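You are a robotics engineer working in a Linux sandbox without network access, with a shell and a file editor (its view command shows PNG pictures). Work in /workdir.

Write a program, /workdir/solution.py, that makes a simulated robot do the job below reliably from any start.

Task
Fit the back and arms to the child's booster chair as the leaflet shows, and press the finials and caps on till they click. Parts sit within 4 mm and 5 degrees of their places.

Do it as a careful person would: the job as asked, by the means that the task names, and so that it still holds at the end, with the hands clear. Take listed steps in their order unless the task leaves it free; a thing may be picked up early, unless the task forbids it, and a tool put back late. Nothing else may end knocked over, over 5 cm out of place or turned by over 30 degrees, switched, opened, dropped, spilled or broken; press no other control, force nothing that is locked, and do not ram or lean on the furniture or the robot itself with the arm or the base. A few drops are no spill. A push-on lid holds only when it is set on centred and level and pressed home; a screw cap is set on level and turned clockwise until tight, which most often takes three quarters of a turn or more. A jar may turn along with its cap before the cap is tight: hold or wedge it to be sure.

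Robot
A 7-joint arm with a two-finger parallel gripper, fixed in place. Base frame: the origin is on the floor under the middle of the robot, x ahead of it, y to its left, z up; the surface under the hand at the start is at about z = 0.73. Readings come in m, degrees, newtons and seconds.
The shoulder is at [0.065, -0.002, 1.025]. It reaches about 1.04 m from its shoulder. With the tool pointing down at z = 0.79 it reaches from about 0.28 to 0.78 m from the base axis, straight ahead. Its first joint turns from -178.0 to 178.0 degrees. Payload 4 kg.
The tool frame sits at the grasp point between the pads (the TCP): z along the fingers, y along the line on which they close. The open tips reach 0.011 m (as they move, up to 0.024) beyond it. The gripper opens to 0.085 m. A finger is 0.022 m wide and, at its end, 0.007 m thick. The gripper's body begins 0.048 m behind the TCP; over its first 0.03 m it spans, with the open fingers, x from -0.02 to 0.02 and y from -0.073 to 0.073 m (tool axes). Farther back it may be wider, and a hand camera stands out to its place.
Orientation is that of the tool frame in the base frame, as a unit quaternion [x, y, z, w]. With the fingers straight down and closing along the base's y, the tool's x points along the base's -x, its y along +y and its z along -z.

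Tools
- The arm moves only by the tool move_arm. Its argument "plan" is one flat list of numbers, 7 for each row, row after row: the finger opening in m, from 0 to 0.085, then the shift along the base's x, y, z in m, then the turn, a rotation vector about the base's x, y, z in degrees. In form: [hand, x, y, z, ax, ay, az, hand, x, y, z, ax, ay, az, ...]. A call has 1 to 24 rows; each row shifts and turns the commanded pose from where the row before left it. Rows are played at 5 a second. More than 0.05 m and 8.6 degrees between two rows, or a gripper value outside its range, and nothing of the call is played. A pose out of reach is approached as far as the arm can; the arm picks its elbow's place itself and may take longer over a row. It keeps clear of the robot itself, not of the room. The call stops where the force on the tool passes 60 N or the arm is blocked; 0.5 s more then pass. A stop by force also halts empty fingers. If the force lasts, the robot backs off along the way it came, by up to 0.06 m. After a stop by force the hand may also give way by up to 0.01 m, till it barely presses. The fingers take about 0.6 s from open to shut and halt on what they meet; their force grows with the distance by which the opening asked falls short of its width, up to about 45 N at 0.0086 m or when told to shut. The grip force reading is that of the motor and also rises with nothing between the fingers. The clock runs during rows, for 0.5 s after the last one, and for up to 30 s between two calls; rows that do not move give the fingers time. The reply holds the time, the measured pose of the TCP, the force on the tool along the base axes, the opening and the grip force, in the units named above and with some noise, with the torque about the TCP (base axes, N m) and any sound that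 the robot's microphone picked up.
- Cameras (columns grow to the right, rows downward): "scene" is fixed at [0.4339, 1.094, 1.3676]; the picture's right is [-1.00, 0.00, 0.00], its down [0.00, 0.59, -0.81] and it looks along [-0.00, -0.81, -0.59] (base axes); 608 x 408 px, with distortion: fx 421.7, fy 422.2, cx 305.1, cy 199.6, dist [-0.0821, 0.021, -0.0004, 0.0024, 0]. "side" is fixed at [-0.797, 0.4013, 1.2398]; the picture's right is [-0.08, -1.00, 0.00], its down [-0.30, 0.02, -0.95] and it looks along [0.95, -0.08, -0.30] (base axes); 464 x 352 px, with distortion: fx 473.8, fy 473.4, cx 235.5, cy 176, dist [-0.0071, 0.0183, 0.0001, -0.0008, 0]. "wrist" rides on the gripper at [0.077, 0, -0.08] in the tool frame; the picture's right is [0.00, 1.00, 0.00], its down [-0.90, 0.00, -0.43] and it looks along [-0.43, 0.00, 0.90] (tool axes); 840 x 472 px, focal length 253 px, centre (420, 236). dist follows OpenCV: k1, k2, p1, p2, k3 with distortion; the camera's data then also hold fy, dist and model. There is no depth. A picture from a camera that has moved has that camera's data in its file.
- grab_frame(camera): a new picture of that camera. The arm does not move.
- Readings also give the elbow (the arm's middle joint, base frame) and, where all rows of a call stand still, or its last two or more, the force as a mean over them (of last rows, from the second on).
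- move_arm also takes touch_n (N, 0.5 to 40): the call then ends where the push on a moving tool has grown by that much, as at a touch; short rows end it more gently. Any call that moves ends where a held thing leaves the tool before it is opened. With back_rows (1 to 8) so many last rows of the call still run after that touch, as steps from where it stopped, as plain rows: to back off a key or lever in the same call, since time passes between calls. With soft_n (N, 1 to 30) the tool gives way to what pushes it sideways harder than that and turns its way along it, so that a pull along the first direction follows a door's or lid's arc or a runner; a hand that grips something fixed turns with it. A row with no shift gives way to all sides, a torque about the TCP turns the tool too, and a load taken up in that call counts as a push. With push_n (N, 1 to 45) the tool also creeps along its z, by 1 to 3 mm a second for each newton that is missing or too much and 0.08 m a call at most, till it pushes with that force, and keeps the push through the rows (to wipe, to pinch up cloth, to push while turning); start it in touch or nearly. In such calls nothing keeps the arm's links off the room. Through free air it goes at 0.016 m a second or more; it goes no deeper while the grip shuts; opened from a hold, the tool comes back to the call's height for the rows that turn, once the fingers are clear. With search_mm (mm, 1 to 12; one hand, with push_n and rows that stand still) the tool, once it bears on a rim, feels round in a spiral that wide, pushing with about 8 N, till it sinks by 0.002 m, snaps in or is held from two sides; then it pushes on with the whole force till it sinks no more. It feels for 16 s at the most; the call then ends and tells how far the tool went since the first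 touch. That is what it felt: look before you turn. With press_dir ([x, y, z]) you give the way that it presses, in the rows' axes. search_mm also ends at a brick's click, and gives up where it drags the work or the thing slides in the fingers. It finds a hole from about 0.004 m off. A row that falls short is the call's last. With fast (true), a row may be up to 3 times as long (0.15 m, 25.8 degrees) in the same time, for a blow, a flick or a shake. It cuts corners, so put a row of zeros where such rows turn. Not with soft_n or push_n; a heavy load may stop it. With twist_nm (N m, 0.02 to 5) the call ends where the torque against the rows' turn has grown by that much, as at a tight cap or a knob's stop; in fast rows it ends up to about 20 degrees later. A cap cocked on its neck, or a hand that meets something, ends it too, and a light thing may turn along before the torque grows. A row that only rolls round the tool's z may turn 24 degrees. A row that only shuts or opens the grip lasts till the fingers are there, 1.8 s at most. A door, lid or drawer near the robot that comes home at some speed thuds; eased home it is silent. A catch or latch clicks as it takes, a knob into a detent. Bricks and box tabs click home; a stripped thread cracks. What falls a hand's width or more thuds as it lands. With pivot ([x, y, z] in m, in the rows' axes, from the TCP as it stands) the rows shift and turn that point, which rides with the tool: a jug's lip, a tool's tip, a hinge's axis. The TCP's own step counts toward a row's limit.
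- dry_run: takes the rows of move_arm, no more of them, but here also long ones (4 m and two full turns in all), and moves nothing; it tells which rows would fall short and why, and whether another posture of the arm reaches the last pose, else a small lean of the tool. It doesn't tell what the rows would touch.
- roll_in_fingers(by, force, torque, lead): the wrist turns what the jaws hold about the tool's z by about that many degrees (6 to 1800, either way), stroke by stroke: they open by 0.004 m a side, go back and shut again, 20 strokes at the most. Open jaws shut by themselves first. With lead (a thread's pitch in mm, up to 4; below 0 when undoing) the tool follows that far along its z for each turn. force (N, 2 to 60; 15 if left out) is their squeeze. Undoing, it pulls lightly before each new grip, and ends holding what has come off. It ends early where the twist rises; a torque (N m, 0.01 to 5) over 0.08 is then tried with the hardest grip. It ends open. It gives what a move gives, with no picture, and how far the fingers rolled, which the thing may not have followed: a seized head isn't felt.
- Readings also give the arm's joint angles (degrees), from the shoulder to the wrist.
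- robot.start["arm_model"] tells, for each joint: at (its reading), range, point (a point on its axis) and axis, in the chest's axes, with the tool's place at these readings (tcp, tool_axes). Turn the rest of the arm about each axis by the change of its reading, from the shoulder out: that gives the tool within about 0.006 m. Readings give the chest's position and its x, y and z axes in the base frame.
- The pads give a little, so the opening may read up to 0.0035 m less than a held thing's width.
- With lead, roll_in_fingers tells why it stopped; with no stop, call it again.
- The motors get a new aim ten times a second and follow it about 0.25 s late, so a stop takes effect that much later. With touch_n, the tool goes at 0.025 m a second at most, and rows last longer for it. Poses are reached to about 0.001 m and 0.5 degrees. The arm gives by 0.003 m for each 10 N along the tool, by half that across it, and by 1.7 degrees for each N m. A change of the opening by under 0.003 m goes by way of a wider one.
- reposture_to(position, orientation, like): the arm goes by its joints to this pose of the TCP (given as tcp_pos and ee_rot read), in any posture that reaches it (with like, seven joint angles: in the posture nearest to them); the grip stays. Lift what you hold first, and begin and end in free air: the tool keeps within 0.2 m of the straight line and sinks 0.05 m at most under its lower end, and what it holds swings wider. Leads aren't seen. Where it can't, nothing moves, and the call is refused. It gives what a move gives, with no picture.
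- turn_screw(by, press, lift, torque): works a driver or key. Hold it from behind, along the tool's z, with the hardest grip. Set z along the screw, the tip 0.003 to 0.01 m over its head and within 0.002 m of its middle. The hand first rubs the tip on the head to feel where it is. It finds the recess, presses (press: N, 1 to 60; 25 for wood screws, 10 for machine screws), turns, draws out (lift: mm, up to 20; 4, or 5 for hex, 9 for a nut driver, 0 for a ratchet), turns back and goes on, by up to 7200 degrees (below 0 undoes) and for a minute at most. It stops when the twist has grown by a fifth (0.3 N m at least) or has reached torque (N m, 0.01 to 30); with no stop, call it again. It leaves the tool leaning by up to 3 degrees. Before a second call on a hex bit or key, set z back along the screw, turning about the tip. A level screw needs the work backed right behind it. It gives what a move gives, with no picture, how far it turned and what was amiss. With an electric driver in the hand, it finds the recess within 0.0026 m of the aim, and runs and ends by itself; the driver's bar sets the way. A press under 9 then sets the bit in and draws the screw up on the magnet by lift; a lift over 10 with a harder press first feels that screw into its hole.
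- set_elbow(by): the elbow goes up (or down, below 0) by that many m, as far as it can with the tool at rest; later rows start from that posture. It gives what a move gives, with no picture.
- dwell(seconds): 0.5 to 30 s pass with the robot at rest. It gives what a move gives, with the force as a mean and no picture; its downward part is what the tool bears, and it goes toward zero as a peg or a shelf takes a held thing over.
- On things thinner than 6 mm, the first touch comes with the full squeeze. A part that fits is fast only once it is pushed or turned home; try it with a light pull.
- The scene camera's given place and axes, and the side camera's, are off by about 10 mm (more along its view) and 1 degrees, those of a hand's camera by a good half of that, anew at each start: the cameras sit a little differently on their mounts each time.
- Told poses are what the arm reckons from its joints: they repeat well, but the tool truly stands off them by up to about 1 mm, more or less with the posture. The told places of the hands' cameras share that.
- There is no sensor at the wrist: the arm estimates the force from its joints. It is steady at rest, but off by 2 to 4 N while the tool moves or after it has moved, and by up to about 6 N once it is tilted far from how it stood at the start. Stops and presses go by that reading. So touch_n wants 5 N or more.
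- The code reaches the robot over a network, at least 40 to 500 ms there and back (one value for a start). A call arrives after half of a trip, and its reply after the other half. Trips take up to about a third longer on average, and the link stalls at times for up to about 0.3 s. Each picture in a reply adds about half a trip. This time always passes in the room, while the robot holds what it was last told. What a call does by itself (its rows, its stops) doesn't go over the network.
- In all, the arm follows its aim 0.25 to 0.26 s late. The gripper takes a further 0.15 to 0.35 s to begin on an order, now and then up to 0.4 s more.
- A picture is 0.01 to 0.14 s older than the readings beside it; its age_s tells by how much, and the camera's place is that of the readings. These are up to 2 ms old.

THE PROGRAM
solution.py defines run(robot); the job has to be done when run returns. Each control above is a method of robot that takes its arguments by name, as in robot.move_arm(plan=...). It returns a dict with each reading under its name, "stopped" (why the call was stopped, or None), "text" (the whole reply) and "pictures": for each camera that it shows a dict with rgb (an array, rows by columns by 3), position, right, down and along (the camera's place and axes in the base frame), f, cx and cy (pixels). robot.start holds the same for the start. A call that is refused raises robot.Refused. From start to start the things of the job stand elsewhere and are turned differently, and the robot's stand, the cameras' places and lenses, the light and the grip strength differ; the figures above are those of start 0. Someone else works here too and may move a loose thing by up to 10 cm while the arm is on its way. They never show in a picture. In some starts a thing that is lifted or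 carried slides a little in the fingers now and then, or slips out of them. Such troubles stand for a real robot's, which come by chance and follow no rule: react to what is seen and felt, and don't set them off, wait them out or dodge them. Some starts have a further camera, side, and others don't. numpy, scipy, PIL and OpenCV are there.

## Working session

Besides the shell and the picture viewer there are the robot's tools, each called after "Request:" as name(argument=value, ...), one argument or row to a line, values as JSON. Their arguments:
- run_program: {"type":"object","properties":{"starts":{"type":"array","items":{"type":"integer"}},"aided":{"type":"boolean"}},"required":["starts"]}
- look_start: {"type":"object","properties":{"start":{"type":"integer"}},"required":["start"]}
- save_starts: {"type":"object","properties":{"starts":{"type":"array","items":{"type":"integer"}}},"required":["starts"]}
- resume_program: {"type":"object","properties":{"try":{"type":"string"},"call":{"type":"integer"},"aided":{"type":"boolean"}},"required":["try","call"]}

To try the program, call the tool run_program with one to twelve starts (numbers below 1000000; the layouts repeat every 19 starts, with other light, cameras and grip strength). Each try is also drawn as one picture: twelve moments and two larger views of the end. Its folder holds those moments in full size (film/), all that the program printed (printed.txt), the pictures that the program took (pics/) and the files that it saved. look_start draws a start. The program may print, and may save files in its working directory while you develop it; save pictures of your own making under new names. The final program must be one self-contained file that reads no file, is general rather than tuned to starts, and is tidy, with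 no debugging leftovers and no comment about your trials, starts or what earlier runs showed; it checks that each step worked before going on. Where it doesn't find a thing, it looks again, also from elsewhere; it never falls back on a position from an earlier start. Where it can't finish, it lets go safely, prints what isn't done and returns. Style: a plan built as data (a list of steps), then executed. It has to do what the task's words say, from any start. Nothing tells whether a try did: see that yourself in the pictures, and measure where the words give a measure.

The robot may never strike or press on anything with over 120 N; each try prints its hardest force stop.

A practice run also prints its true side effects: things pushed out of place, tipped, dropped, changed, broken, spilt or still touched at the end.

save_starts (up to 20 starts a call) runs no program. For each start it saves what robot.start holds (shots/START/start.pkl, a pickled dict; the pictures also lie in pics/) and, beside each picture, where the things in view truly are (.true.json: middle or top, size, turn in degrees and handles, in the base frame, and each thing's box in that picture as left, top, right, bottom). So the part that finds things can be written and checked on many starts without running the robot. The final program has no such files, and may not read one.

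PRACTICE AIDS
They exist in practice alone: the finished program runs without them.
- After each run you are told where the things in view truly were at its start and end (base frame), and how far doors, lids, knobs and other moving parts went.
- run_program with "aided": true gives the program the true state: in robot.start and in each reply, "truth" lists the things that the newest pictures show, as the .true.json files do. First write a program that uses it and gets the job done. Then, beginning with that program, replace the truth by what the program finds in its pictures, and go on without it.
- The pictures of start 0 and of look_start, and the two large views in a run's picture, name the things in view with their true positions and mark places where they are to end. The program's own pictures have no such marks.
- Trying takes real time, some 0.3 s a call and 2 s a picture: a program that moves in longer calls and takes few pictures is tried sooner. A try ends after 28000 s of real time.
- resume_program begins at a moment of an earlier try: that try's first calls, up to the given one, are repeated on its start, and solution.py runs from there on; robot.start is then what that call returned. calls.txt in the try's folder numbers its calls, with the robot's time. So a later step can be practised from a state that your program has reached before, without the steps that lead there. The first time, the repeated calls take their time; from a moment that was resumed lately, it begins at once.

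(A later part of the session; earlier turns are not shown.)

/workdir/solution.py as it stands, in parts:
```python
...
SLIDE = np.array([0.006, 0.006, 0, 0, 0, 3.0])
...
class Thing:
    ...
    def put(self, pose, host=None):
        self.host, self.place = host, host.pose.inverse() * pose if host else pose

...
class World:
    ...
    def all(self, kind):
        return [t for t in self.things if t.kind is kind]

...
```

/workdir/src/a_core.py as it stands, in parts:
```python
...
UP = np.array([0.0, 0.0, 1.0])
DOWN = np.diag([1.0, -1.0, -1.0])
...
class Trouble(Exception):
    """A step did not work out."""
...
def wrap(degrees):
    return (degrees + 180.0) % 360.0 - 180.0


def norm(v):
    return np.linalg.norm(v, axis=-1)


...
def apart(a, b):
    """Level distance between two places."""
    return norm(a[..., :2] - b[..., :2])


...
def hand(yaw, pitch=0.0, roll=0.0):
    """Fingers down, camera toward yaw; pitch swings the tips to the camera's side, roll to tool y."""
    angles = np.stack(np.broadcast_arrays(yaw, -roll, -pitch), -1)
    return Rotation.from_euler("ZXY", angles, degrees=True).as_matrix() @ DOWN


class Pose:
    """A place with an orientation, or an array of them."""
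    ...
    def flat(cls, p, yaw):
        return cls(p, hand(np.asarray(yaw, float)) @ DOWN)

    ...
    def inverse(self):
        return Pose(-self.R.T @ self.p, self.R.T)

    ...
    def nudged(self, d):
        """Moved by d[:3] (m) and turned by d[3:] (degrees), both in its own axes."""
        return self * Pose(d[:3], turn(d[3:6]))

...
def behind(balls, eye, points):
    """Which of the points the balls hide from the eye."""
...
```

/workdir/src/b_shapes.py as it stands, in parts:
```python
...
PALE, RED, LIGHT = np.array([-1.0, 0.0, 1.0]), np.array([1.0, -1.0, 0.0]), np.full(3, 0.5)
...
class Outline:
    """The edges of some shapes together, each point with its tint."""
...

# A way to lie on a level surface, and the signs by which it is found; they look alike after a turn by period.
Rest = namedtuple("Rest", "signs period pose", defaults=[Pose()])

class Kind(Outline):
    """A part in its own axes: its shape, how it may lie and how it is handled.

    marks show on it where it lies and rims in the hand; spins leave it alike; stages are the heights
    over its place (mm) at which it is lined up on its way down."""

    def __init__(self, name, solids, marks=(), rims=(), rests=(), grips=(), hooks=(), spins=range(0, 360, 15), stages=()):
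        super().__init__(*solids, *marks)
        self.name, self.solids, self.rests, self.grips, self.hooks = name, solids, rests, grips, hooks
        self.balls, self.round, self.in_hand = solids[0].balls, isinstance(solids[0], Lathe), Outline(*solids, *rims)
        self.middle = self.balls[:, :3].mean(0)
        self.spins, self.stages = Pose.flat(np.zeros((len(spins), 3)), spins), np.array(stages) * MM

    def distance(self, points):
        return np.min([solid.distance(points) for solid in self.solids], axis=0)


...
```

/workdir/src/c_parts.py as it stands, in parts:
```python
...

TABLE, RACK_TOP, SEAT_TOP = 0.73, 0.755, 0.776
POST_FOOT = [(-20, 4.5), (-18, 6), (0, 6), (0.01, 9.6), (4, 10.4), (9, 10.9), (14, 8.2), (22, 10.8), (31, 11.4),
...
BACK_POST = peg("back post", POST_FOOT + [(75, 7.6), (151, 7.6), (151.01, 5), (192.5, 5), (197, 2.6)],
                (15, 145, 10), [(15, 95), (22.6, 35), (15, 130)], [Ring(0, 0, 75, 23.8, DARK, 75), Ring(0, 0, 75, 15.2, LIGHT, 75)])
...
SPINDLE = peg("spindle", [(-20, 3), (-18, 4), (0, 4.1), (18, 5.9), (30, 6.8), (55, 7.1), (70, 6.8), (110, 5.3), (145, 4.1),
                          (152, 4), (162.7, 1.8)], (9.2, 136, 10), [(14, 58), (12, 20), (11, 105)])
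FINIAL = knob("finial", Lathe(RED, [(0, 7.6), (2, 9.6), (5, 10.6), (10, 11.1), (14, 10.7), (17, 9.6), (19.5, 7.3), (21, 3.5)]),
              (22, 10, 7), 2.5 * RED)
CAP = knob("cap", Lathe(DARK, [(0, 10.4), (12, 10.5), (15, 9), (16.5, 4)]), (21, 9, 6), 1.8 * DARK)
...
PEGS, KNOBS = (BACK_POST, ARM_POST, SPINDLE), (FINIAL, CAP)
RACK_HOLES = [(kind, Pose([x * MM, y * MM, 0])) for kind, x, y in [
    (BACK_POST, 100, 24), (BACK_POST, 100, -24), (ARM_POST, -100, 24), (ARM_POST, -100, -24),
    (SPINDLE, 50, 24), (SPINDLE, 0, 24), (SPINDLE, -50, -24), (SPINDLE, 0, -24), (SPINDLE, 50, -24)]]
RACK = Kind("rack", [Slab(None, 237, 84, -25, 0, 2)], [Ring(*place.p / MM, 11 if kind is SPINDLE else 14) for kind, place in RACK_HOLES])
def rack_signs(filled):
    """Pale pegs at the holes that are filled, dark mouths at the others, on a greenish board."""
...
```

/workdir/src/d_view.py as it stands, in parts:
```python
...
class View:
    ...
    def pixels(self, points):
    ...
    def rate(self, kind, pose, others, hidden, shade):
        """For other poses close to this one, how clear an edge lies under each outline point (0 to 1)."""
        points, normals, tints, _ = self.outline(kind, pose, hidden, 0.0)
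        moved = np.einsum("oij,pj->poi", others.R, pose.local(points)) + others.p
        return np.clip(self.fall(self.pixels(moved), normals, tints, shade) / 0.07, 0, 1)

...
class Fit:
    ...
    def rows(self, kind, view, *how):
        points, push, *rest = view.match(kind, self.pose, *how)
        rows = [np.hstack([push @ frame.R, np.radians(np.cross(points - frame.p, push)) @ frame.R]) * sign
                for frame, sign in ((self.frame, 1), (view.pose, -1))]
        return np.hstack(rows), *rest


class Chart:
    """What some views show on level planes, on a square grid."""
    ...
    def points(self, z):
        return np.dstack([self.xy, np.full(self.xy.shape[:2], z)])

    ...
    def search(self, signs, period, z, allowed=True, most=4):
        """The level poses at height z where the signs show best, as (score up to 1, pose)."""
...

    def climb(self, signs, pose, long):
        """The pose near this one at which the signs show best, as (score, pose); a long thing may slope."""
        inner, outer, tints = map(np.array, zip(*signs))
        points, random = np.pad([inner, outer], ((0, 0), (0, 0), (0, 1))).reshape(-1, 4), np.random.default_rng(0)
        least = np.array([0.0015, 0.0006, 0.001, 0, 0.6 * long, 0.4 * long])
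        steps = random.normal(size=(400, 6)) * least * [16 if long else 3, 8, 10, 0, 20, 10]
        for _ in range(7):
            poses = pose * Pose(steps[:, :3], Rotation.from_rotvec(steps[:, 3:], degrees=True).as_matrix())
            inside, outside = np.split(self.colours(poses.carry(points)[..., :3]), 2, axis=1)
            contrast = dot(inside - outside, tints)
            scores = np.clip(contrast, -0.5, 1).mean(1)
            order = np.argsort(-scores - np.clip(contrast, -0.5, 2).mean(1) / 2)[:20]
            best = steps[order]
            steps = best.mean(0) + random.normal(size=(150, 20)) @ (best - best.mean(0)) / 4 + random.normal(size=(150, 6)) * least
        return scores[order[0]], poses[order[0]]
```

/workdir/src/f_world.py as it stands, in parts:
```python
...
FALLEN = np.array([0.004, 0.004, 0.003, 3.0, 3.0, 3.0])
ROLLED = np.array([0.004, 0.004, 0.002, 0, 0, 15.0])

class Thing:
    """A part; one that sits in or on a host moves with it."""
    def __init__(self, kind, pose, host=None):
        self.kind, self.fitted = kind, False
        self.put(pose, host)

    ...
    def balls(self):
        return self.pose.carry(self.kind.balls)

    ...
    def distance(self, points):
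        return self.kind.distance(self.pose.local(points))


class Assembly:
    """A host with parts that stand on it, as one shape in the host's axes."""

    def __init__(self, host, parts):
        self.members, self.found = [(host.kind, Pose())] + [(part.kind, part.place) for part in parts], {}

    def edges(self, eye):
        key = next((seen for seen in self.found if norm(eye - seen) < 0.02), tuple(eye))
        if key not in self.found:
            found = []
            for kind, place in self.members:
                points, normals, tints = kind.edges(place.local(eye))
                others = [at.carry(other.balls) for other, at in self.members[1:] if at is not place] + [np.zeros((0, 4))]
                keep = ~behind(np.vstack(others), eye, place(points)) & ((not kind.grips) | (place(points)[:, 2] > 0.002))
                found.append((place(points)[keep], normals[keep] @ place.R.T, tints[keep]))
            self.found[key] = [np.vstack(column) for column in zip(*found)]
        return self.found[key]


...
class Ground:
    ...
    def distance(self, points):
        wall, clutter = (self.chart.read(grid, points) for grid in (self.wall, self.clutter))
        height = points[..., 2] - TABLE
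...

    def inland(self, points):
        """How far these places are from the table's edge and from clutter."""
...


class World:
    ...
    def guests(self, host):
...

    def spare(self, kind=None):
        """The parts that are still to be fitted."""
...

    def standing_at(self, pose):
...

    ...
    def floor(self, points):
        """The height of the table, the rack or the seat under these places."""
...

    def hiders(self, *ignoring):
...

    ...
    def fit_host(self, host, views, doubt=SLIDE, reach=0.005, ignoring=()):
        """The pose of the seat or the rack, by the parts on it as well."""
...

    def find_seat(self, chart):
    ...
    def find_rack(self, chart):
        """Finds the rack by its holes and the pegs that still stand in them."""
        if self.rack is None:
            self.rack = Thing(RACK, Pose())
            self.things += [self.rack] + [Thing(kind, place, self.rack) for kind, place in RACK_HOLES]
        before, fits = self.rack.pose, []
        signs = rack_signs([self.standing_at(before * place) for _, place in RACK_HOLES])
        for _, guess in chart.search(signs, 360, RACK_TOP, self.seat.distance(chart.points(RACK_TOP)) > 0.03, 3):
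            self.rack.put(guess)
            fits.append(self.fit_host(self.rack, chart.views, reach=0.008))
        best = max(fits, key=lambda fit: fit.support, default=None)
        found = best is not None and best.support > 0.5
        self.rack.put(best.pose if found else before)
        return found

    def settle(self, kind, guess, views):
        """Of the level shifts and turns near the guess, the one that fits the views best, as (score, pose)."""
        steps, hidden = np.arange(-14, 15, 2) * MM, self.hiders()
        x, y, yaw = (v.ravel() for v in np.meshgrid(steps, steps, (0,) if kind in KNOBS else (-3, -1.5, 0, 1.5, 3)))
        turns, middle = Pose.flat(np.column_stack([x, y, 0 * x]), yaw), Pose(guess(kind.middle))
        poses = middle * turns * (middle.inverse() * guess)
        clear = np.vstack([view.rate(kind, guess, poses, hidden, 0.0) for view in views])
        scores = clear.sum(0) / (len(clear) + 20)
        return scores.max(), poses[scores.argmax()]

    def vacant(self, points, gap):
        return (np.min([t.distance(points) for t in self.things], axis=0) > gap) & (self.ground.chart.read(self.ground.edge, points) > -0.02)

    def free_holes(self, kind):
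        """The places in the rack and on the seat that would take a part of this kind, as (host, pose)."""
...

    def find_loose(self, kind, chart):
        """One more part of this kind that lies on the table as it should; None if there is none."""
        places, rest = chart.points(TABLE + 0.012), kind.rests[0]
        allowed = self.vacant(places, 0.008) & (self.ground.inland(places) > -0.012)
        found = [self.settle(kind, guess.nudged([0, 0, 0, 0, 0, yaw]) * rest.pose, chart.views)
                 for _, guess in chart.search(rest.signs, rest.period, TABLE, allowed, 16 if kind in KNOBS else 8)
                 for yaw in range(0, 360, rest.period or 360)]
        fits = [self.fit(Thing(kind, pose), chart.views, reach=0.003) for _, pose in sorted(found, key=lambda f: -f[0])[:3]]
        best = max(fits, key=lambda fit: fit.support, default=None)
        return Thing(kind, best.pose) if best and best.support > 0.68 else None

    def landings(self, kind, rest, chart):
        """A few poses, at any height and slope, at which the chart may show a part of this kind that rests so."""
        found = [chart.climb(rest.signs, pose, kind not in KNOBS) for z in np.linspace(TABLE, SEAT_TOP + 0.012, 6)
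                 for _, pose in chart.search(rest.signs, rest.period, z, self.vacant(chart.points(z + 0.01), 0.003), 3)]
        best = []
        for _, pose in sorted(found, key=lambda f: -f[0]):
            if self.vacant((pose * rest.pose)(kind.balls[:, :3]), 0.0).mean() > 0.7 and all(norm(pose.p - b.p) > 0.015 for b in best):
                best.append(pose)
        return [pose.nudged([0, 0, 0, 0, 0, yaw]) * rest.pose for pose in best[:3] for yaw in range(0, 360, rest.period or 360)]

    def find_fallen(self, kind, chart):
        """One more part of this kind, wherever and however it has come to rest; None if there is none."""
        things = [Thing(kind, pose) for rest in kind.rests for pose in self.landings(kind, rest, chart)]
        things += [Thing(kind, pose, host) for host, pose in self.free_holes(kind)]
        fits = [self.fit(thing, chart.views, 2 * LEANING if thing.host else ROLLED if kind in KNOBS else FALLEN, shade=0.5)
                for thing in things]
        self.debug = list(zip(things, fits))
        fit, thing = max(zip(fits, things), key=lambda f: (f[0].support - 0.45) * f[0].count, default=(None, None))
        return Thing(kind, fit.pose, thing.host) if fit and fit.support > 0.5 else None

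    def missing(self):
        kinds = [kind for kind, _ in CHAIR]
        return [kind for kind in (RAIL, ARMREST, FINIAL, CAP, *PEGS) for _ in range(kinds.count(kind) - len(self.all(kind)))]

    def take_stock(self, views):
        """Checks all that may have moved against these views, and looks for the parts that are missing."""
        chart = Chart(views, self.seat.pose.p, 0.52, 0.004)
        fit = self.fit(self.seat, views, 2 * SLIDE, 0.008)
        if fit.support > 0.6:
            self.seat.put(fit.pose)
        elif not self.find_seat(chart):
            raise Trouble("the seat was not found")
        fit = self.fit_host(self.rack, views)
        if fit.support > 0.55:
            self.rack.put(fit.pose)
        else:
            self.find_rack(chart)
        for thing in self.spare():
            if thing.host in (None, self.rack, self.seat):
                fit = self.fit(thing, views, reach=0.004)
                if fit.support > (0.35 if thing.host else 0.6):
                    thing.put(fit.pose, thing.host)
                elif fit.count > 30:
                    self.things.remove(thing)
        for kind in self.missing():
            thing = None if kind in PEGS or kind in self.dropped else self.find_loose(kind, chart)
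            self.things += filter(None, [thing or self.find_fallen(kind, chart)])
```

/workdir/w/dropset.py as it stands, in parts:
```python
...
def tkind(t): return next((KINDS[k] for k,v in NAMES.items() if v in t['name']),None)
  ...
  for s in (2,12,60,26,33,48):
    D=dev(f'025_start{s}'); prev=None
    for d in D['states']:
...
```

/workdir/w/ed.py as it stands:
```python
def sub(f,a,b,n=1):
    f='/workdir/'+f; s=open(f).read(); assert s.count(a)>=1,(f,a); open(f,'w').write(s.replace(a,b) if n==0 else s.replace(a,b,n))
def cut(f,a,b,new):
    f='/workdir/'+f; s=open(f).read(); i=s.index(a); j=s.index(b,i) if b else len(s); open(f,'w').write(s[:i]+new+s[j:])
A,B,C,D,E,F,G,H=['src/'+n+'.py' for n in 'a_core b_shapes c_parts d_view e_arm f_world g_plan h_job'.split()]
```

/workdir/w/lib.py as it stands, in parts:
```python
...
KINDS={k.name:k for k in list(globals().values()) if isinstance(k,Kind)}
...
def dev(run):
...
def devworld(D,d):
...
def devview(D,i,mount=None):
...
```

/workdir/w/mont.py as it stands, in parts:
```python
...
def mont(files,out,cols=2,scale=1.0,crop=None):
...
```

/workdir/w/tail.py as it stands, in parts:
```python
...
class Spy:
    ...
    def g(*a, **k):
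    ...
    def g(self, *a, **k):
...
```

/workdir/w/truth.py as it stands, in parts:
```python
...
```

```bash
cd /workdir; cat > w/e3.py <<'E'
from ed import *
cut(F,'    def settle(','    def vacant(','''    def settle(self, thing, views):
        """Slides a loose thing, or leans one that stands in a hole, to where the views show it best; gives the score."""
        kind, pose, steps = thing.kind, thing.pose, np.linspace(-1, 1, 15)
        x, y, yaw = (v.ravel() for v in np.meshgrid(steps, steps, (0,) if thing.host or kind in KNOBS else (-3, -1.5, 0, 1.5, 3)))
        if thing.host:
            moves, pivot = Pose(np.zeros((len(x), 3)), hand(0, 4.5 * x, 4.5 * y) @ DOWN), Pose(pose.p - 0.01 * UP)
        else:
            moves, pivot = Pose.flat(np.column_stack([x, y, 0 * x]) * 0.014, yaw), Pose(pose(kind.middle))
        poses, hidden = pivot * moves * (pivot.inverse() * pose), self.hiders(thing, thing.host)
        clear = np.vstack([view.rate(kind, pose, poses, hidden, 0.0) for view in views])
        scores = clear.sum(0) / (len(clear) + 20)
        thing.put(poses[scores.argmax()], thing.host)
        return scores.max()

''')
cut(F,'    def find_loose(','    def missing(','''    def find_loose(self, kind, chart):
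        """One more part of this kind that lies on the table as it should; None if there is none."""
        places, rest = chart.points(TABLE + 0.012), kind.rests[0]
        allowed = self.vacant(places, 0.008) & (self.ground.inland(places) > -0.012)
        things = [Thing(kind, pose) for _, guess in chart.search(rest.signs, rest.period, TABLE, allowed, 16 if kind in KNOBS else 8)
                  for pose in rest.ways(guess)]
        things.sort(key=lambda thing: -self.settle(thing, chart.views))
        best = max((self.fit(thing, chart.views, reach=0.003) for thing in things[:3]), key=lambda fit: fit.support, default=None)
        return Thing(kind, best.pose) if best and best.support > 0.68 else None

    def landings(self, kind, rest, chart):
        """The likeliest parts of this kind that the chart shows resting so, at any height and slope."""
        found, long = [], kind not in KNOBS
        for z in np.linspace(TABLE, SEAT_TOP + 0.012, 6):
            places = chart.points(z + 0.01)
            allowed = self.vacant(places, 0.003) & (self.floor(places) > z - (0.06 if long else 0.008))
            allowed &= long | (self.ground.inland(places) > -0.012)
            found += [chart.climb(rest.signs, pose, long) for _, pose in chart.search(rest.signs, rest.period, z, allowed, 3 if long else 8)]
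        best = []
        for _, pose in sorted(found, key=lambda f: -f[0]):
            if self.vacant((pose * rest.pose)(kind.balls[:, :3]), 0.0).mean() > 0.7 and all(norm(pose.p - b.p) > 0.015 for b in best):
                best.append(pose)
        things = [Thing(kind, way) for pose in best[:4 if long else 16] for way in rest.ways(pose)]
        return sorted(things, key=lambda thing: -self.settle(thing, chart.views))[:4 if long else 10]

    def find_fallen(self, kind, chart):
        """One more part of this kind, wherever and however it has come to rest; None if there is none."""
        things = [Thing(kind, pose, host) for host, pose in self.free_holes(kind)]
        for thing in things:
            self.settle(thing, chart.views)
        things += [thing for rest in kind.rests for thing in self.landings(kind, rest, chart)]
        fits = [self.fit(thing, chart.views, None if thing.host else ROLLED if kind in KNOBS else FALLEN, 0.004, 0.5) for thing in things]
        self.debug = list(zip(things, fits))
        fit, thing = max(zip(fits, things), key=lambda f: (f[0].support - 0.55) * f[0].count, default=(None, None))
        return Thing(kind, fit.pose, thing.host) if fit and fit.support > 0.58 else None

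''')
cut(B,'# A way to lie on a level surface','class Kind(','''class Rest(namedtuple("Rest", "signs period pose", defaults=[Pose()])):
    """A way to lie on a level surface, and the signs by which it is found; they look alike after a turn by period."""

    def ways(self, found):
        """The poses that a thing may have whose signs show at found."""
        return [found.nudged([0, 0, 0, 0, 0, yaw]) * self.pose for yaw in range(0, 360, self.period or 360)]


''')
cut(F,'''        before, fits = self.rack.pose, []
''','    def settle(','''        before, fits = self.rack.pose, []
        signs = rack_signs([self.standing_at(before * place) for _, place in RACK_HOLES])
        for _, guess in [(0, before)] + chart.search(signs, 360, RACK_TOP, self.seat.distance(chart.points(RACK_TOP)) > 0.03, 3):
            self.rack.put(guess)
            fits.append(self.fit_host(self.rack, chart.views, reach=0.008))
        best = max(fits, key=lambda fit: (fit.support - 0.35) * fit.count)
        self.rack.put(best.pose if best.support > 0.35 else before)
        return best.support > 0.35

''')
sub(F,'''((not kind.grips) | (place(points)[:, 2] > 0.002))
''','''((not kind.grips) | (place(points)[:, 2] > 0.002))
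                keep &= place(points)[:, 2] < self.height
''')
sub(F,'''[(part.kind, part.place) for part in parts], {}
''','''[(part.kind, part.place) for part in parts], {}
        self.height = CEIL if host.kind is RACK else 1.0
''')
sub(F,'class Assembly:','CEIL = 0.04\nclass Assembly:')
E
cd w; python3 e3.py; cat > rackbench.py <<'E'
from lib import *
import lib
from dropset import tkind
for s in sys.argv[1:]:
    D=dev(f'025_start{s}')
    for d in [d for d in D['states'] if d['name']=='dropped'][:4]:
        k0,k1=d['pics']; T=D['pics'][k1-1]['truth']; V=[devview(D,i)[0] for i in range(k0,k0+5)]; out=[]
        for ceil,tint in ((1,None),(0.04,None),(0.04,-2*RED)):
            lib.CEIL=ceil; RACK.solids[0].tint=tint; Outline.__init__(RACK,RACK.solids[0],*[p for p in RACK.pieces if isinstance(p,Ring)])
            W=devworld(D,d); ch=Chart(V,W.seat.pose.p,0.52,0.004); b=W.rack.pose; W.find_rack(ch); f=W.fit_host(W.rack,V); r=''
            for t in W.guests(W.rack):
                W.settle(t,V); g=W.fit(t,V,reach=0.004); t.put(g.pose,t.host); r+=f' {g.support*100:.0f}'
            out.append(f"{f.support:.2f}/{f.count} {np.round((f.pose.p-b.p)[:2]*1000,1)} {wrap(f.pose.yaw-b.yaw):.1f}"+r)
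        print(s,k0,' | '.join(out))
E
(python3 rackbench.py 2 12 60 > /tmp/a.txt 2>&1 &  python3 rackbench.py 26 33 48 > /tmp/b.txt 2>&1; wait); cat /tmp/a.txt /tmp/b.txt
```

```text
2 65 0.72/753 [-1.1  0.8] -1.7 75 | 0.80/426 [-1.   0.2] -1.7 75 | 0.59/1011 [-1.   0.1] -1.6 76
2 78 0.81/430 [-2.7 -1.7] -1.6 | 0.81/430 [-2.7 -1.7] -1.6 | 0.59/1011 [-2.7 -1.7] -1.6
2 91 0.78/436 [-2.5 -1.6] -1.7 | 0.78/436 [-2.5 -1.6] -1.7 | 0.61/1028 [-2.6 -1.5] -1.6
2 104 0.79/431 [-2.5 -1.5] -1.6 | 0.79/431 [-2.5 -1.5] -1.6 | 0.60/1025 [-2.4 -1.5] -1.6
12 84 0.75/863 [-1.2 -1. ] 1.1 70 | 0.81/560 [-1.1 -1.2] 1.2 70 | 0.63/1143 [-1.2 -1.1] 1.2 70
12 97 0.84/515 [-1.6 -1.1] 1.2 | 0.84/515 [-1.6 -1.1] 1.2 | 0.64/1136 [-1.6 -1.1] 1.3
12 110 0.86/499 [8.9 9.4] 3.9 | 0.86/499 [8.9 9.4] 3.9 | 0.64/1128 [8.9 9.4] 3.9
12 123 0.85/515 [8.9 9.2] 3.9 | 0.85/515 [8.9 9.2] 3.9 | 0.64/1153 [8.9 9.3] 3.9
60 71 0.79/787 [-0.4 -0.8] 0.4 76 | 0.84/499 [-0.4 -0.8] 0.4 76 | 0.66/1091 [-0.4 -0.9] 0.3 76
60 84 0.88/433 [-1.  -0.5] 0.4 | 0.88/433 [-1.  -0.5] 0.4 | 0.63/1056 [-1.  -0.5] 0.2
60 97 0.64/463 [-0.9 -0.6] 0.3 | 0.64/463 [-0.9 -0.6] 0.3 | 0.48/1073 [-1.  -0.7] 0.3
60 110 0.66/460 [-1.  -0.5] 0.4 | 0.66/460 [-1.  -0.5] 0.4 | 0.47/1070 [-1.  -0.6] 0.4
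26 25 0.56/2147 [0.5 0.2] 0.3 74 66 82 71 73 82 | 0.71/749 [ 0.5 -0.3] 0.0 75 65 83 71 73 79 | 0.66/1325 [ 0.6 -0.7] 0.3 72 65 81 70 73 79
26 38 0.51/1948 [0.7 2.6] -0.4 72 73 59 74 81 | 0.65/727 [0.9 1.5] 0.5 71 74 59 72 80 | 0.59/1356 [0.8 1.2] 0.5 69 73 60 73 79
26 51 0.52/1947 [1.7 1.7] 0.2 83 84 67 74 85 | 0.66/737 [1.8 1.3] 0.4 83 84 68 73 84 | 0.61/1352 [1.9 0.9] 0.5 82 83 68 74 84
26 64 0.48/1970 [0.7 3.1] -0.6 66 68 62 77 83 | 0.57/717 [1.2 1.8] 0.4 67 70 64 75 79 | 0.51/1348 [1.1 1.5] 0.5 66 71 63 77 79
33 24 0.68/2317 [ 0.2 -0.1] 0.3 79 78 67 62 57 65 | 0.77/759 [-0.1  0.1] 0.3 80 77 66 61 57 65 | 0.60/1334 [-0.1  0.1] 0.4 80 78 65 61 57 64
33 37 0.68/2159 [ 0.5 -0.2] -0.1 84 75 66 58 61 | 0.72/758 [ 0.3 -0.1] -0.1 84 75 65 58 62 | 0.57/1364 [ 0.2 -0. ] -0.1 85 75 66 58 62
33 50 0.67/2171 [ 0.5 -0.3] -0.0 84 74 66 60 59 | 0.73/749 [ 0.4 -0.2] -0.0 84 74 66 61 59 | 0.59/1345 [ 0.3 -0. ] -0.0 84 74 67 59 59
33 63 0.66/2159 [ 0.8 -0.7] -0.0 82 73 61 58 66 | 0.71/752 [ 0.3 -0.6] 0.1 81 73 62 58 65 | 0.55/1349 [ 0.2 -0.4] 0.0 82 73 62 57 66
48 22 0.47/2232 [0.3 0.4] 0.1 78 59 69 56 60 51 | 0.72/727 [0.4 0.6] -0.0 77 59 68 56 58 51 | 0.59/1282 [0.4 0.6] 0.1 79 60 68 56 59 51
48 35 0.36/2168 [-1.3  5.1] -0.4 60 57 39 56 50 | 0.63/713 [-0.9  4.1] 1.2 66 65 46 58 49 | 0.52/1264 [-0.7  4. ] 1.5 65 64 45 57 49
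48 48 0.36/2147 [-1.8  5.5] -0.4 64 58 36 55 53 | 0.63/712 [-1.1  4.3] 1.0 67 64 39 58 54 | 0.53/1267 [-0.7  4.2] 1.4 67 63 41 55 51
48 63 0.48/1543 [-0.4  0. ] 0.7 71 49 54 | 0.67/651 [-0.5 -0.1] 0.8 73 50 55 | 0.55/1239 [-0.4 -0. ] 0.9 72 51 54
```

```bash
cd /workdir/w; cat > e4.py <<'E'
from ed import *
sub(F,'CEIL = 0.04\n','')
sub(F,'''        self.height = CEIL if host.kind is RACK else 1.0
''','''        self.height = 0.04 if host.kind is RACK else np.inf
''')
sub(F,'''"""A host with parts that stand on it, as one shape in the host's axes."""''','''"""A host with the parts that stand on it, as one shape in its axes; of the loose pegs in the rack, only the feet."""''')
sub(F,'''                keep = ~behind(np.vstack(others), eye, place(points)) & ((not kind.grips) | (place(points)[:, 2] > 0.002))
                keep &= place(points)[:, 2] < self.height
                found.append((place(points)[keep], normals[keep] @ place.R.T, tints[keep]))
''','''                points = place(points)
                keep = ~behind(np.vstack(others), eye, points) & ((not kind.grips) | (points[:, 2] > 0.002)) & (points[:, 2] < self.height)
                found.append((points[keep], normals[keep] @ place.R.T, tints[keep]))
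''')
cut(F,'        fit = self.fit(self.seat, views, 2 * SLIDE, 0.008)\n        if fit.support > 0.6:',None,'''        fit = self.fit(self.seat, views, 2 * SLIDE, 0.008)
        if fit.support > 0.6:
            self.seat.put(fit.pose)
        elif not self.find_seat(chart):
            raise Trouble("the seat was not found")
        self.find_rack(chart)
        for thing in self.spare():
            if thing.host in (None, self.rack, self.seat):
                self.settle(thing, views)
                fit = self.fit(thing, views, reach=0.003, shade=0.5 * (thing.kind in PEGS))
                thing.put(fit.pose, thing.host)
                if fit.support < (0.35 if thing.host else 0.6) and fit.count > 30:
                    self.things.remove(thing)
        for kind in self.missing():
            thing = None if kind in PEGS or kind in self.dropped else self.find_loose(kind, chart)
            self.things += filter(None, [thing or self.find_fallen(kind, chart)])


''')
E
python3 e4.py; cat > dropbench.py <<'E'
from lib import *
from dropset import tkind
def mid(th): return th.pose((th.kind.balls[:,:3].min(0)+th.kind.balls[:,:3].max(0))/2)
def nearest(T,th):
    c=mid(th); C=[t for t in T if tkind(t) is th.kind]
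    if not C: return 9,None
    t=min(C,key=lambda t:norm(t['centre']-c)); return norm(t['centre']-c),t
if __name__=='__main__':
 for s in sys.argv[2:]:
    D=dev(f'{sys.argv[1]}_start{s}'); earlier=[]
    for d in D['states']:
        if d['name']!='dropped': continue
        k0,k1=d['pics']; T=D['pics'][k1-1]['truth']; W=devworld(D,d); kind=KINDS[d['kind']]; t0=time.time()
        V=[devview(D,i)[0] for i in range(k0,min(k0+8,k1-1))]
        W.things+=[Thing(k,p,W.rack if h else None) for k,p,h in earlier]; before=list(W.things); W.dropped=set(KINDS.values()); ff=W.find_fallen; log=[]
        def spy(kind,ch):
            th=ff(kind,ch); L=sorted(W.debug,key=lambda x:-(x[1].support-0.55)*x[1].count); rows=[]
            for t,f in L:
                e,u=nearest(T,Thing(kind,f.pose))
                if len(rows)<2 or (e>0.012 and not any(x[0]>0.012 for x in rows)): rows.append((e,f"{f.support:.2f}/{f.count} e{e*1000:.0f} l{f.pose.lean:.0f}{'H' if t.host else ''} t{u and u['tilt']}"))
            log.append(f"{kind.name}{'' if th else ' NONE'}: "+' | '.join(x[1] for x in rows)); return th
        W.find_fallen=spy; W.take_stock(V)
        print(s,k0,kind.name,'lost:',[t.kind.name for t in before if t not in W.things],f'{time.time()-t0:.0f}s','\n     '+'\n     '.join(log))
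        known=[t for t in before[:len(before)-len(earlier)]]
        earlier=[(t.kind,t.pose,t.host) for t in W.things if t not in known]
E
(python3 dropbench.py 025 2 12 60 > /tmp/a.txt 2>&1 &  python3 dropbench.py 025 26 33 48 > /tmp/b.txt 2>&1; wait); cat /tmp/a.txt /tmp/b.txt
```

```text
2 65 spindle lost: [] 7s 
     spindle: 0.83/446 e1 l0H t0 | 0.49/689 e458 l91 t0
2 78 spindle lost: [] 7s 
     spindle: 0.83/503 e1 l3H t3 | 0.52/687 e459 l91 t0
2 91 crest rail lost: [] 15s 
     crest rail: 0.90/817 e1 l2 t0 | 0.90/816 e1 l2 t0 | 0.37/777 e37 l87 t0
2 104 finial lost: ['spindle'] 14s 
     finial: 0.66/52 e365 l90 t0 | 0.66/45 e364 l90 t0
     spindle: 0.80/498 e1 l0H t0 | 0.54/796 e385 l92 t0
2 117 finial lost: [] 9s 
     finial: 0.89/202 e2 l90 t90 | 0.89/204 e3 l90 t90 | 0.61/28 e374 l180 t0
2 130 cap lost: [] 10s 
     cap: 0.62/35 e305 l0 t0 | 0.59/53 e305 l180 t0
2 143 cap lost: ['spindle', 'cap'] 23s 
     cap: 0.80/46 e324 l0 t0 | 0.60/79 e324 l180 t0
     cap NONE: 0.42/51 e268 l0 t0 | 0.38/47 e304 l0 t0
     spindle: 0.79/484 e1 l0H t0 | 0.86/358 e1 l3H t3 | 0.53/690 e459 l89 t0
12 84 spindle lost: [] 8s 
     spindle: 0.75/542 e2 l0H t0 | 0.57/836 e442 l89 t0
12 97 spindle lost: [] 7s 
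     spindle: 0.80/491 e8 l91 t92 | 0.61/489 e11 l89 t92 | 0.47/658 e77 l89 t0
12 110 finial lost: [] 22s 
     crest rail: 0.90/896 e2 l2 t0 | 0.90/902 e2 l2 t0 | 0.61/875 e12 l81 t0
     finial: 0.72/91 e3 l0 t0 | 0.70/100 e5 l90 t0 | 0.42/61 e486 l0 t0
12 123 finial lost: ['spindle'] 15s 
     finial: 0.81/144 e2 l90 t90 | 0.72/142 e2 l90 t90 | 0.42/80 e463 l180 t90
     spindle: 0.72/576 e3 l3H t3 | 0.53/835 e442 l88 t0
12 136 cap lost: ['spindle'] 16s 
     cap: 0.63/79 e12 l90 t0 | 0.53/17 e171 l0 t0
     spindle: 0.75/570 e3 l3H t3 | 0.54/836 e444 l88 t0
60 71 spindle lost: [] 8s 
     spindle: 0.88/737 e1 l92 t92 | 0.74/723 e2 l88 t92 | 0.46/622 e120 l90 t0
60 84 spindle lost: [] 7s 
     spindle NONE: 0.50/556 e171 l81 t90 | 0.40/509 e173 l106 t90
60 97 crest rail lost: [] 19s 
     crest rail: 0.92/706 e1 l89 t90 | 0.91/709 e0 l88 t90 | 0.31/756 e15 l12 t90
     spindle NONE: 0.50/624 e169 l87 t90 | 0.47/614 e171 l94 t90
60 110 finial lost: [] 13s 
     finial: 0.91/105 e5 l90 t0 | 0.92/101 e3 l0 t0 | 0.15/8 e197 l0 t0
     spindle NONE: 0.50/566 e164 l80 t90 | 0.43/724 e240 l92 t90
60 123 finial lost: [] 14s 
     finial: 0.86/141 e1 l0 t0 | 0.81/155 e2 l90 t0 | 0.39/46 e179 l0 t0
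     spindle NONE: 0.51/591 e170 l82 t90 | 0.38/559 e172 l104 t90
60 136 cap lost: [] 15s 
     cap NONE: 0.52/58 e54 l0 t0 | 0.48/85 e454 l0 t0
     spindle NONE: 0.53/618 e164 l88 t90 | 0.47/623 e165 l93 t90
26 25 back post lost: [] 9s 
     back post NONE: 0.37/811 e403 l95 t0 | 0.35/822 e409 l88 t0
26 38 arm post lost: [] 13s 
     back post NONE: 0.41/591 e91 l0H t70 | 0.43/872 e4 l88 t70
     arm post: 0.75/382 e1 l0H t0 | 0.19/236 e170 l7H t0
26 51 armrest lost: [] 13s 
     armrest: 0.92/953 e2 l2 t0 | 0.79/964 e2 l2 t0 | 0.38/771 e264 l3 t0
     back post NONE: 0.44/852 e1 l87 t70 | 0.29/543 e493 l80 t0
26 64 armrest lost: [] 13s 
     armrest: 0.93/872 e1 l2 t0 | 0.72/870 e10 l2 t0 | 0.48/657 e275 l10 t0
     back post NONE: 0.41/885 e13 l86 t70 | 0.37/863 e12 l92 t70
26 77 spindle lost: [] 14s 
     back post NONE: 0.44/868 e28 l95 t70 | 0.38/888 e26 l85 t70
     spindle: 0.84/721 e2 l85 t84 | 0.65/707 e9 l95 t84 | 0.45/764 e57 l103 t84
26 92 finial lost: [] 31s 
     crest rail: 0.71/868 e1 l1 t0 | 0.71/867 e1 l1 t0 | 0.26/487 e887 l21 t0
     finial: 0.96/111 e3 l0 t0 | 0.90/125 e4 l90 t0 | 0.54/55 e302 l180 t0
     back post NONE: 0.36/813 e411 l87 t0 | 0.32/813 e409 l93 t0
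     spindle: 0.79/612 e1 l3H t3 | 0.46/744 e57 l104 t84
26 105 cap lost: [] 18s 
     cap: 0.60/90 e762 l90 t0 | 0.54/84 e762 l90 t0
     back post NONE: 0.43/1056 e186 l91 t0 | 0.38/808 e401 l90 t0
33 24 back post lost: [] 10s 
     back post: 0.80/1091 e0 l90 t90 | 0.15/448 e258 l5H t0
33 37 arm post lost: [] 10s 
     arm post: 0.85/237 e0 l0H t0 | 0.12/234 e72 l5H t0
33 50 armrest lost: [] 9s 
     armrest: 0.98/1018 e1 l4 t0 | 0.95/721 e2 l3 t0 | 0.23/634 e153 l6H t0
33 63 armrest lost: ['back post', 'armrest'] 18s 
     armrest: 0.91/1091 e2 l6 t5 | 0.92/710 e3 l4 t0 | 0.23/621 e154 l6H t0
     armrest: 0.91/1090 e2 l6 t5 | 0.92/710 e3 l4 t0 | 0.23/621 e154 l6H t0
     back post: 0.83/872 e1 l94 t93 | 0.83/862 e1 l94 t93 | 0.14/486 e255 l6H t93
33 76 spindle lost: [] 9s 
     spindle: 0.77/441 e1 l4H t4 | 0.48/712 e197 l83 t0
33 89 spindle lost: [] 9s 
     spindle: 0.76/458 e1 l93 t93 | 0.66/467 e2 l87 t93 | 0.57/761 e615 l89 t0
33 102 crest rail lost: [] 17s 
     crest rail: 0.80/679 e1 l86 t90 | 0.74/869 e1 l95 t90 | 0.47/764 e21 l11 t90
33 115 finial lost: [] 11s 
     finial: 0.96/99 e1 l90 t90 | 0.92/103 e1 l90 t90 | 0.39/97 e93 l0 t0
33 128 cap lost: [] 11s 
     cap NONE: 0.51/163 e450 l90 t0 | 0.39/58 e154 l0 t0
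48 22 back post lost: [] 9s 
     back post NONE: 0.13/352 e85 l6H t2 | 0.37/923 e358 l92 t0
48 35 arm post lost: [] 13s 
     back post: 0.83/500 e1 l88 t88 | 0.56/389 e15 l100 t88
     arm post: 0.85/188 e1 l1H t0 | 0.72/216 e42 l86 t0
48 48 armrest lost: [] 8s 
     armrest: 0.92/728 e2 l4 t0 | 0.79/723 e2 l4 t0 | 0.58/894 e256 l8 t0
48 63 crest rail lost: ['back post'] 30s 
     crest rail: 0.84/818 e0 l88 t90 | 0.74/1051 e0 l92 t90 | 0.31/845 e21 l5 t90
     back post: 0.74/597 e2 l95 t95 | 0.74/592 e1 l95 t95 | 0.12/338 e150 l6H t95
     spindle: 0.81/409 e1 l3H t3 | 0.74/377 e1 l3H t3 | 0.55/725 e649 l92 t3
     spindle: 0.74/377 e1 l3H t3 | 0.55/725 e649 l92 t3
48 76 finial lost: [] 9s 
     finial: 0.88/187 e3 l90 t0 | 0.88/182 e3 l90 t0 | 0.55/166 e13 l0 t0
48 89 cap lost: [] 11s 
     cap: 0.64/58 e148 l0 t0 | 0.58/93 e147 l180 t0
```

```bash
cd /workdir/w; cat > t.py <<'E'
from lib import *
ims=[]
for s,k0,kind,c in ((2,104,FINIAL,(0.329,0.504,0.799)),(60,136,CAP,(0.299,0.375,0.784)),(26,105,CAP,(0.543,-0.004,0.784)),(33,128,CAP,(0.371,0.329,0.796))):
    D=dev(f'025_start{s}'); d=[d for d in D['states'] if d['name']=='dropped' and d['pics'][0]==k0][0]; W=devworld(D,d); c=np.array(c)
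    V=[devview(D,i)[0] for i in range(k0,k0+8)]; ch=Chart(V,W.seat.pose.p,0.52,0.004); rest=kind.rests[0]
    for z in (0.7764,0.788):
        places=ch.points(z+0.01); a=W.vacant(places,0.003); b=W.floor(places)>z-0.008; e=W.ground.inland(places)>-0.012
        i=np.unravel_index(apart(places,c).argmin(),a.shape)
        print(s,z,a[i],b[i],e[i],W.ground.inland(places)[i],[(round(sc,2),int(norm(p.p[:2]-c[:2])*1000)) for sc,p in ch.search(rest.signs,0,z,a&b&e,8)])
E
python3 t.py
```

```text
2 0.7764 False True True 0.24247754 []
2 0.788 True True True 0.24247754 [(1.0, 0)]
60 0.7764 True True True 0.078292 [(0.95, 3), (0.8, 247), (0.78, 296), (0.8, 228), (0.77, 244), (0.73, 195), (0.62, 40), (0.67, 68)]
60 0.788 True False True 0.078292 [(0.88, 60), (0.53, 196), (0.48, 81), (0.4, 120), (0.4, 159), (0.39, 205), (0.41, 223), (0.4, 241)]
26 0.7764 True True True 0.09906701 [(1.0, 5), (0.99, 199), (0.73, 182), (0.79, 156), (0.75, 147), (0.63, 164), (0.67, 255), (0.5, 175)]
26 0.788 True False True 0.09906701 [(0.86, 192), (0.76, 19), (0.33, 81), (0.3, 105), (0.38, 107), (0.33, 58), (0.35, 133), (0.34, 173)]
33 0.7764 False True True 0.14584507 [(0.78, 71), (0.88, 126), (0.67, 107), (0.57, 181), (0.57, 169), (0.41, 147), (0.65, 182), (0.47, 208)]
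33 0.788 True True True 0.14584507 [(1.0, 1), (0.81, 117), (0.43, 56)]
```

```bash
cd /workdir/w; cat > e5.py <<'E'
from ed import *
cut(F,'    def landings(','    def find_fallen(','''    def knob_landings(self, kind, rest, chart):
        """Where the chart may show a knob that rests so, on the table, the rack or the seat."""
        found = []
        for z in (TABLE, RACK_TOP, SEAT_TOP, CUSHION_TOP):
            places = chart.points(z + 0.01)
            allowed = self.vacant(places, 0.003) & (abs(self.floor(places) - z) < 0.005) & (self.ground.inland(places) > -0.012)
            found += [Thing(kind, pose * rest.pose) for _, pose in chart.search(rest.signs, 0, z, allowed, 10)]
        found.sort(key=lambda thing: -self.settle(thing, chart.views))
        return [Thing(kind, way) for thing in found[:3] for way in rest.ways(thing.pose * rest.pose.inverse())]

    def landings(self, kind, rest, chart):
        """Where the chart may show a long part that rests so, at any height and slope."""
        found, best = [], []
        for z in np.linspace(TABLE, CUSHION_TOP, 6):
            places = chart.points(z + 0.01)
            found += [chart.climb(rest.signs, pose) for _, pose in chart.search(rest.signs, rest.period, z, self.vacant(places, 0.0), 4)]
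        for _, pose in sorted(found, key=lambda f: -f[0]):
            if self.vacant((pose * rest.pose)(kind.balls[:, :3]), 0.0).mean() > 0.7 and all(norm(pose.p - b.p) > 0.015 for b in best):
                best.append(pose)
        things = [Thing(kind, way) for pose in best[:5] for way in rest.ways(pose)]
        return sorted(things, key=lambda thing: -self.settle(thing, chart.views))[:4]

''')
sub(F,"        things += [thing for rest in kind.rests for thing in self.landings(kind, rest, chart)]\n","        for rest in kind.rests:\n            things += (self.knob_landings if kind in KNOBS else self.landings)(kind, rest, chart)\n")
sub(F,"ROLLED = np.array([0.004, 0.004, 0.002, 0, 0, 15.0])","ROLLED = np.array([0.004, 0.004, 0.0007, 0, 0, 15.0])")
sub(C,"TABLE, RACK_TOP, SEAT_TOP = 0.73, 0.755, 0.776","TABLE, RACK_TOP, SEAT_TOP, CUSHION_TOP = 0.73, 0.755, 0.776, 0.788")
sub(D,'''    def climb(self, signs, pose, long):
        """The pose near this one at which the signs show best, as (score, pose); a long thing may slope."""''','''    def climb(self, signs, pose):
        """The pose near this one, level or sloping, at which the signs of a long thing show best, as (score, pose)."""''')
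sub(D,"0, 0.6 * long, 0.4 * long])","0, 0.6, 0.4])")
sub(D,"[16 if long else 3, 8, 10, 0, 20, 10]","[16, 8, 10, 0, 20, 10]")
E
python3 e5.py; cat > t.py <<'E'
from lib import *
ims=[]
for s,k0,kind,c in ((60,84,SPINDLE,(0.624,0.34,0.743)),(26,38,BACK_POST,(0.597,-0.12,0.773))):
    D=dev(f'025_start{s}')
    for i in (0,1,2,3,4,6,9,10):
        v,W=devview(D,k0+i); p=v.pixels(np.array(c)); h=90
        ims.append(cv2.resize(cv2.getRectSubPix(np.ascontiguousarray(v.rgb[:,:,::-1]),(2*h,2*h),tuple(np.clip(p,0,839).astype(float))),(330,330),interpolation=cv2.INTER_CUBIC))
mont(ims,'../pics/m.png',4,1)
E
python3 t.py
```

```text
(no output)
```

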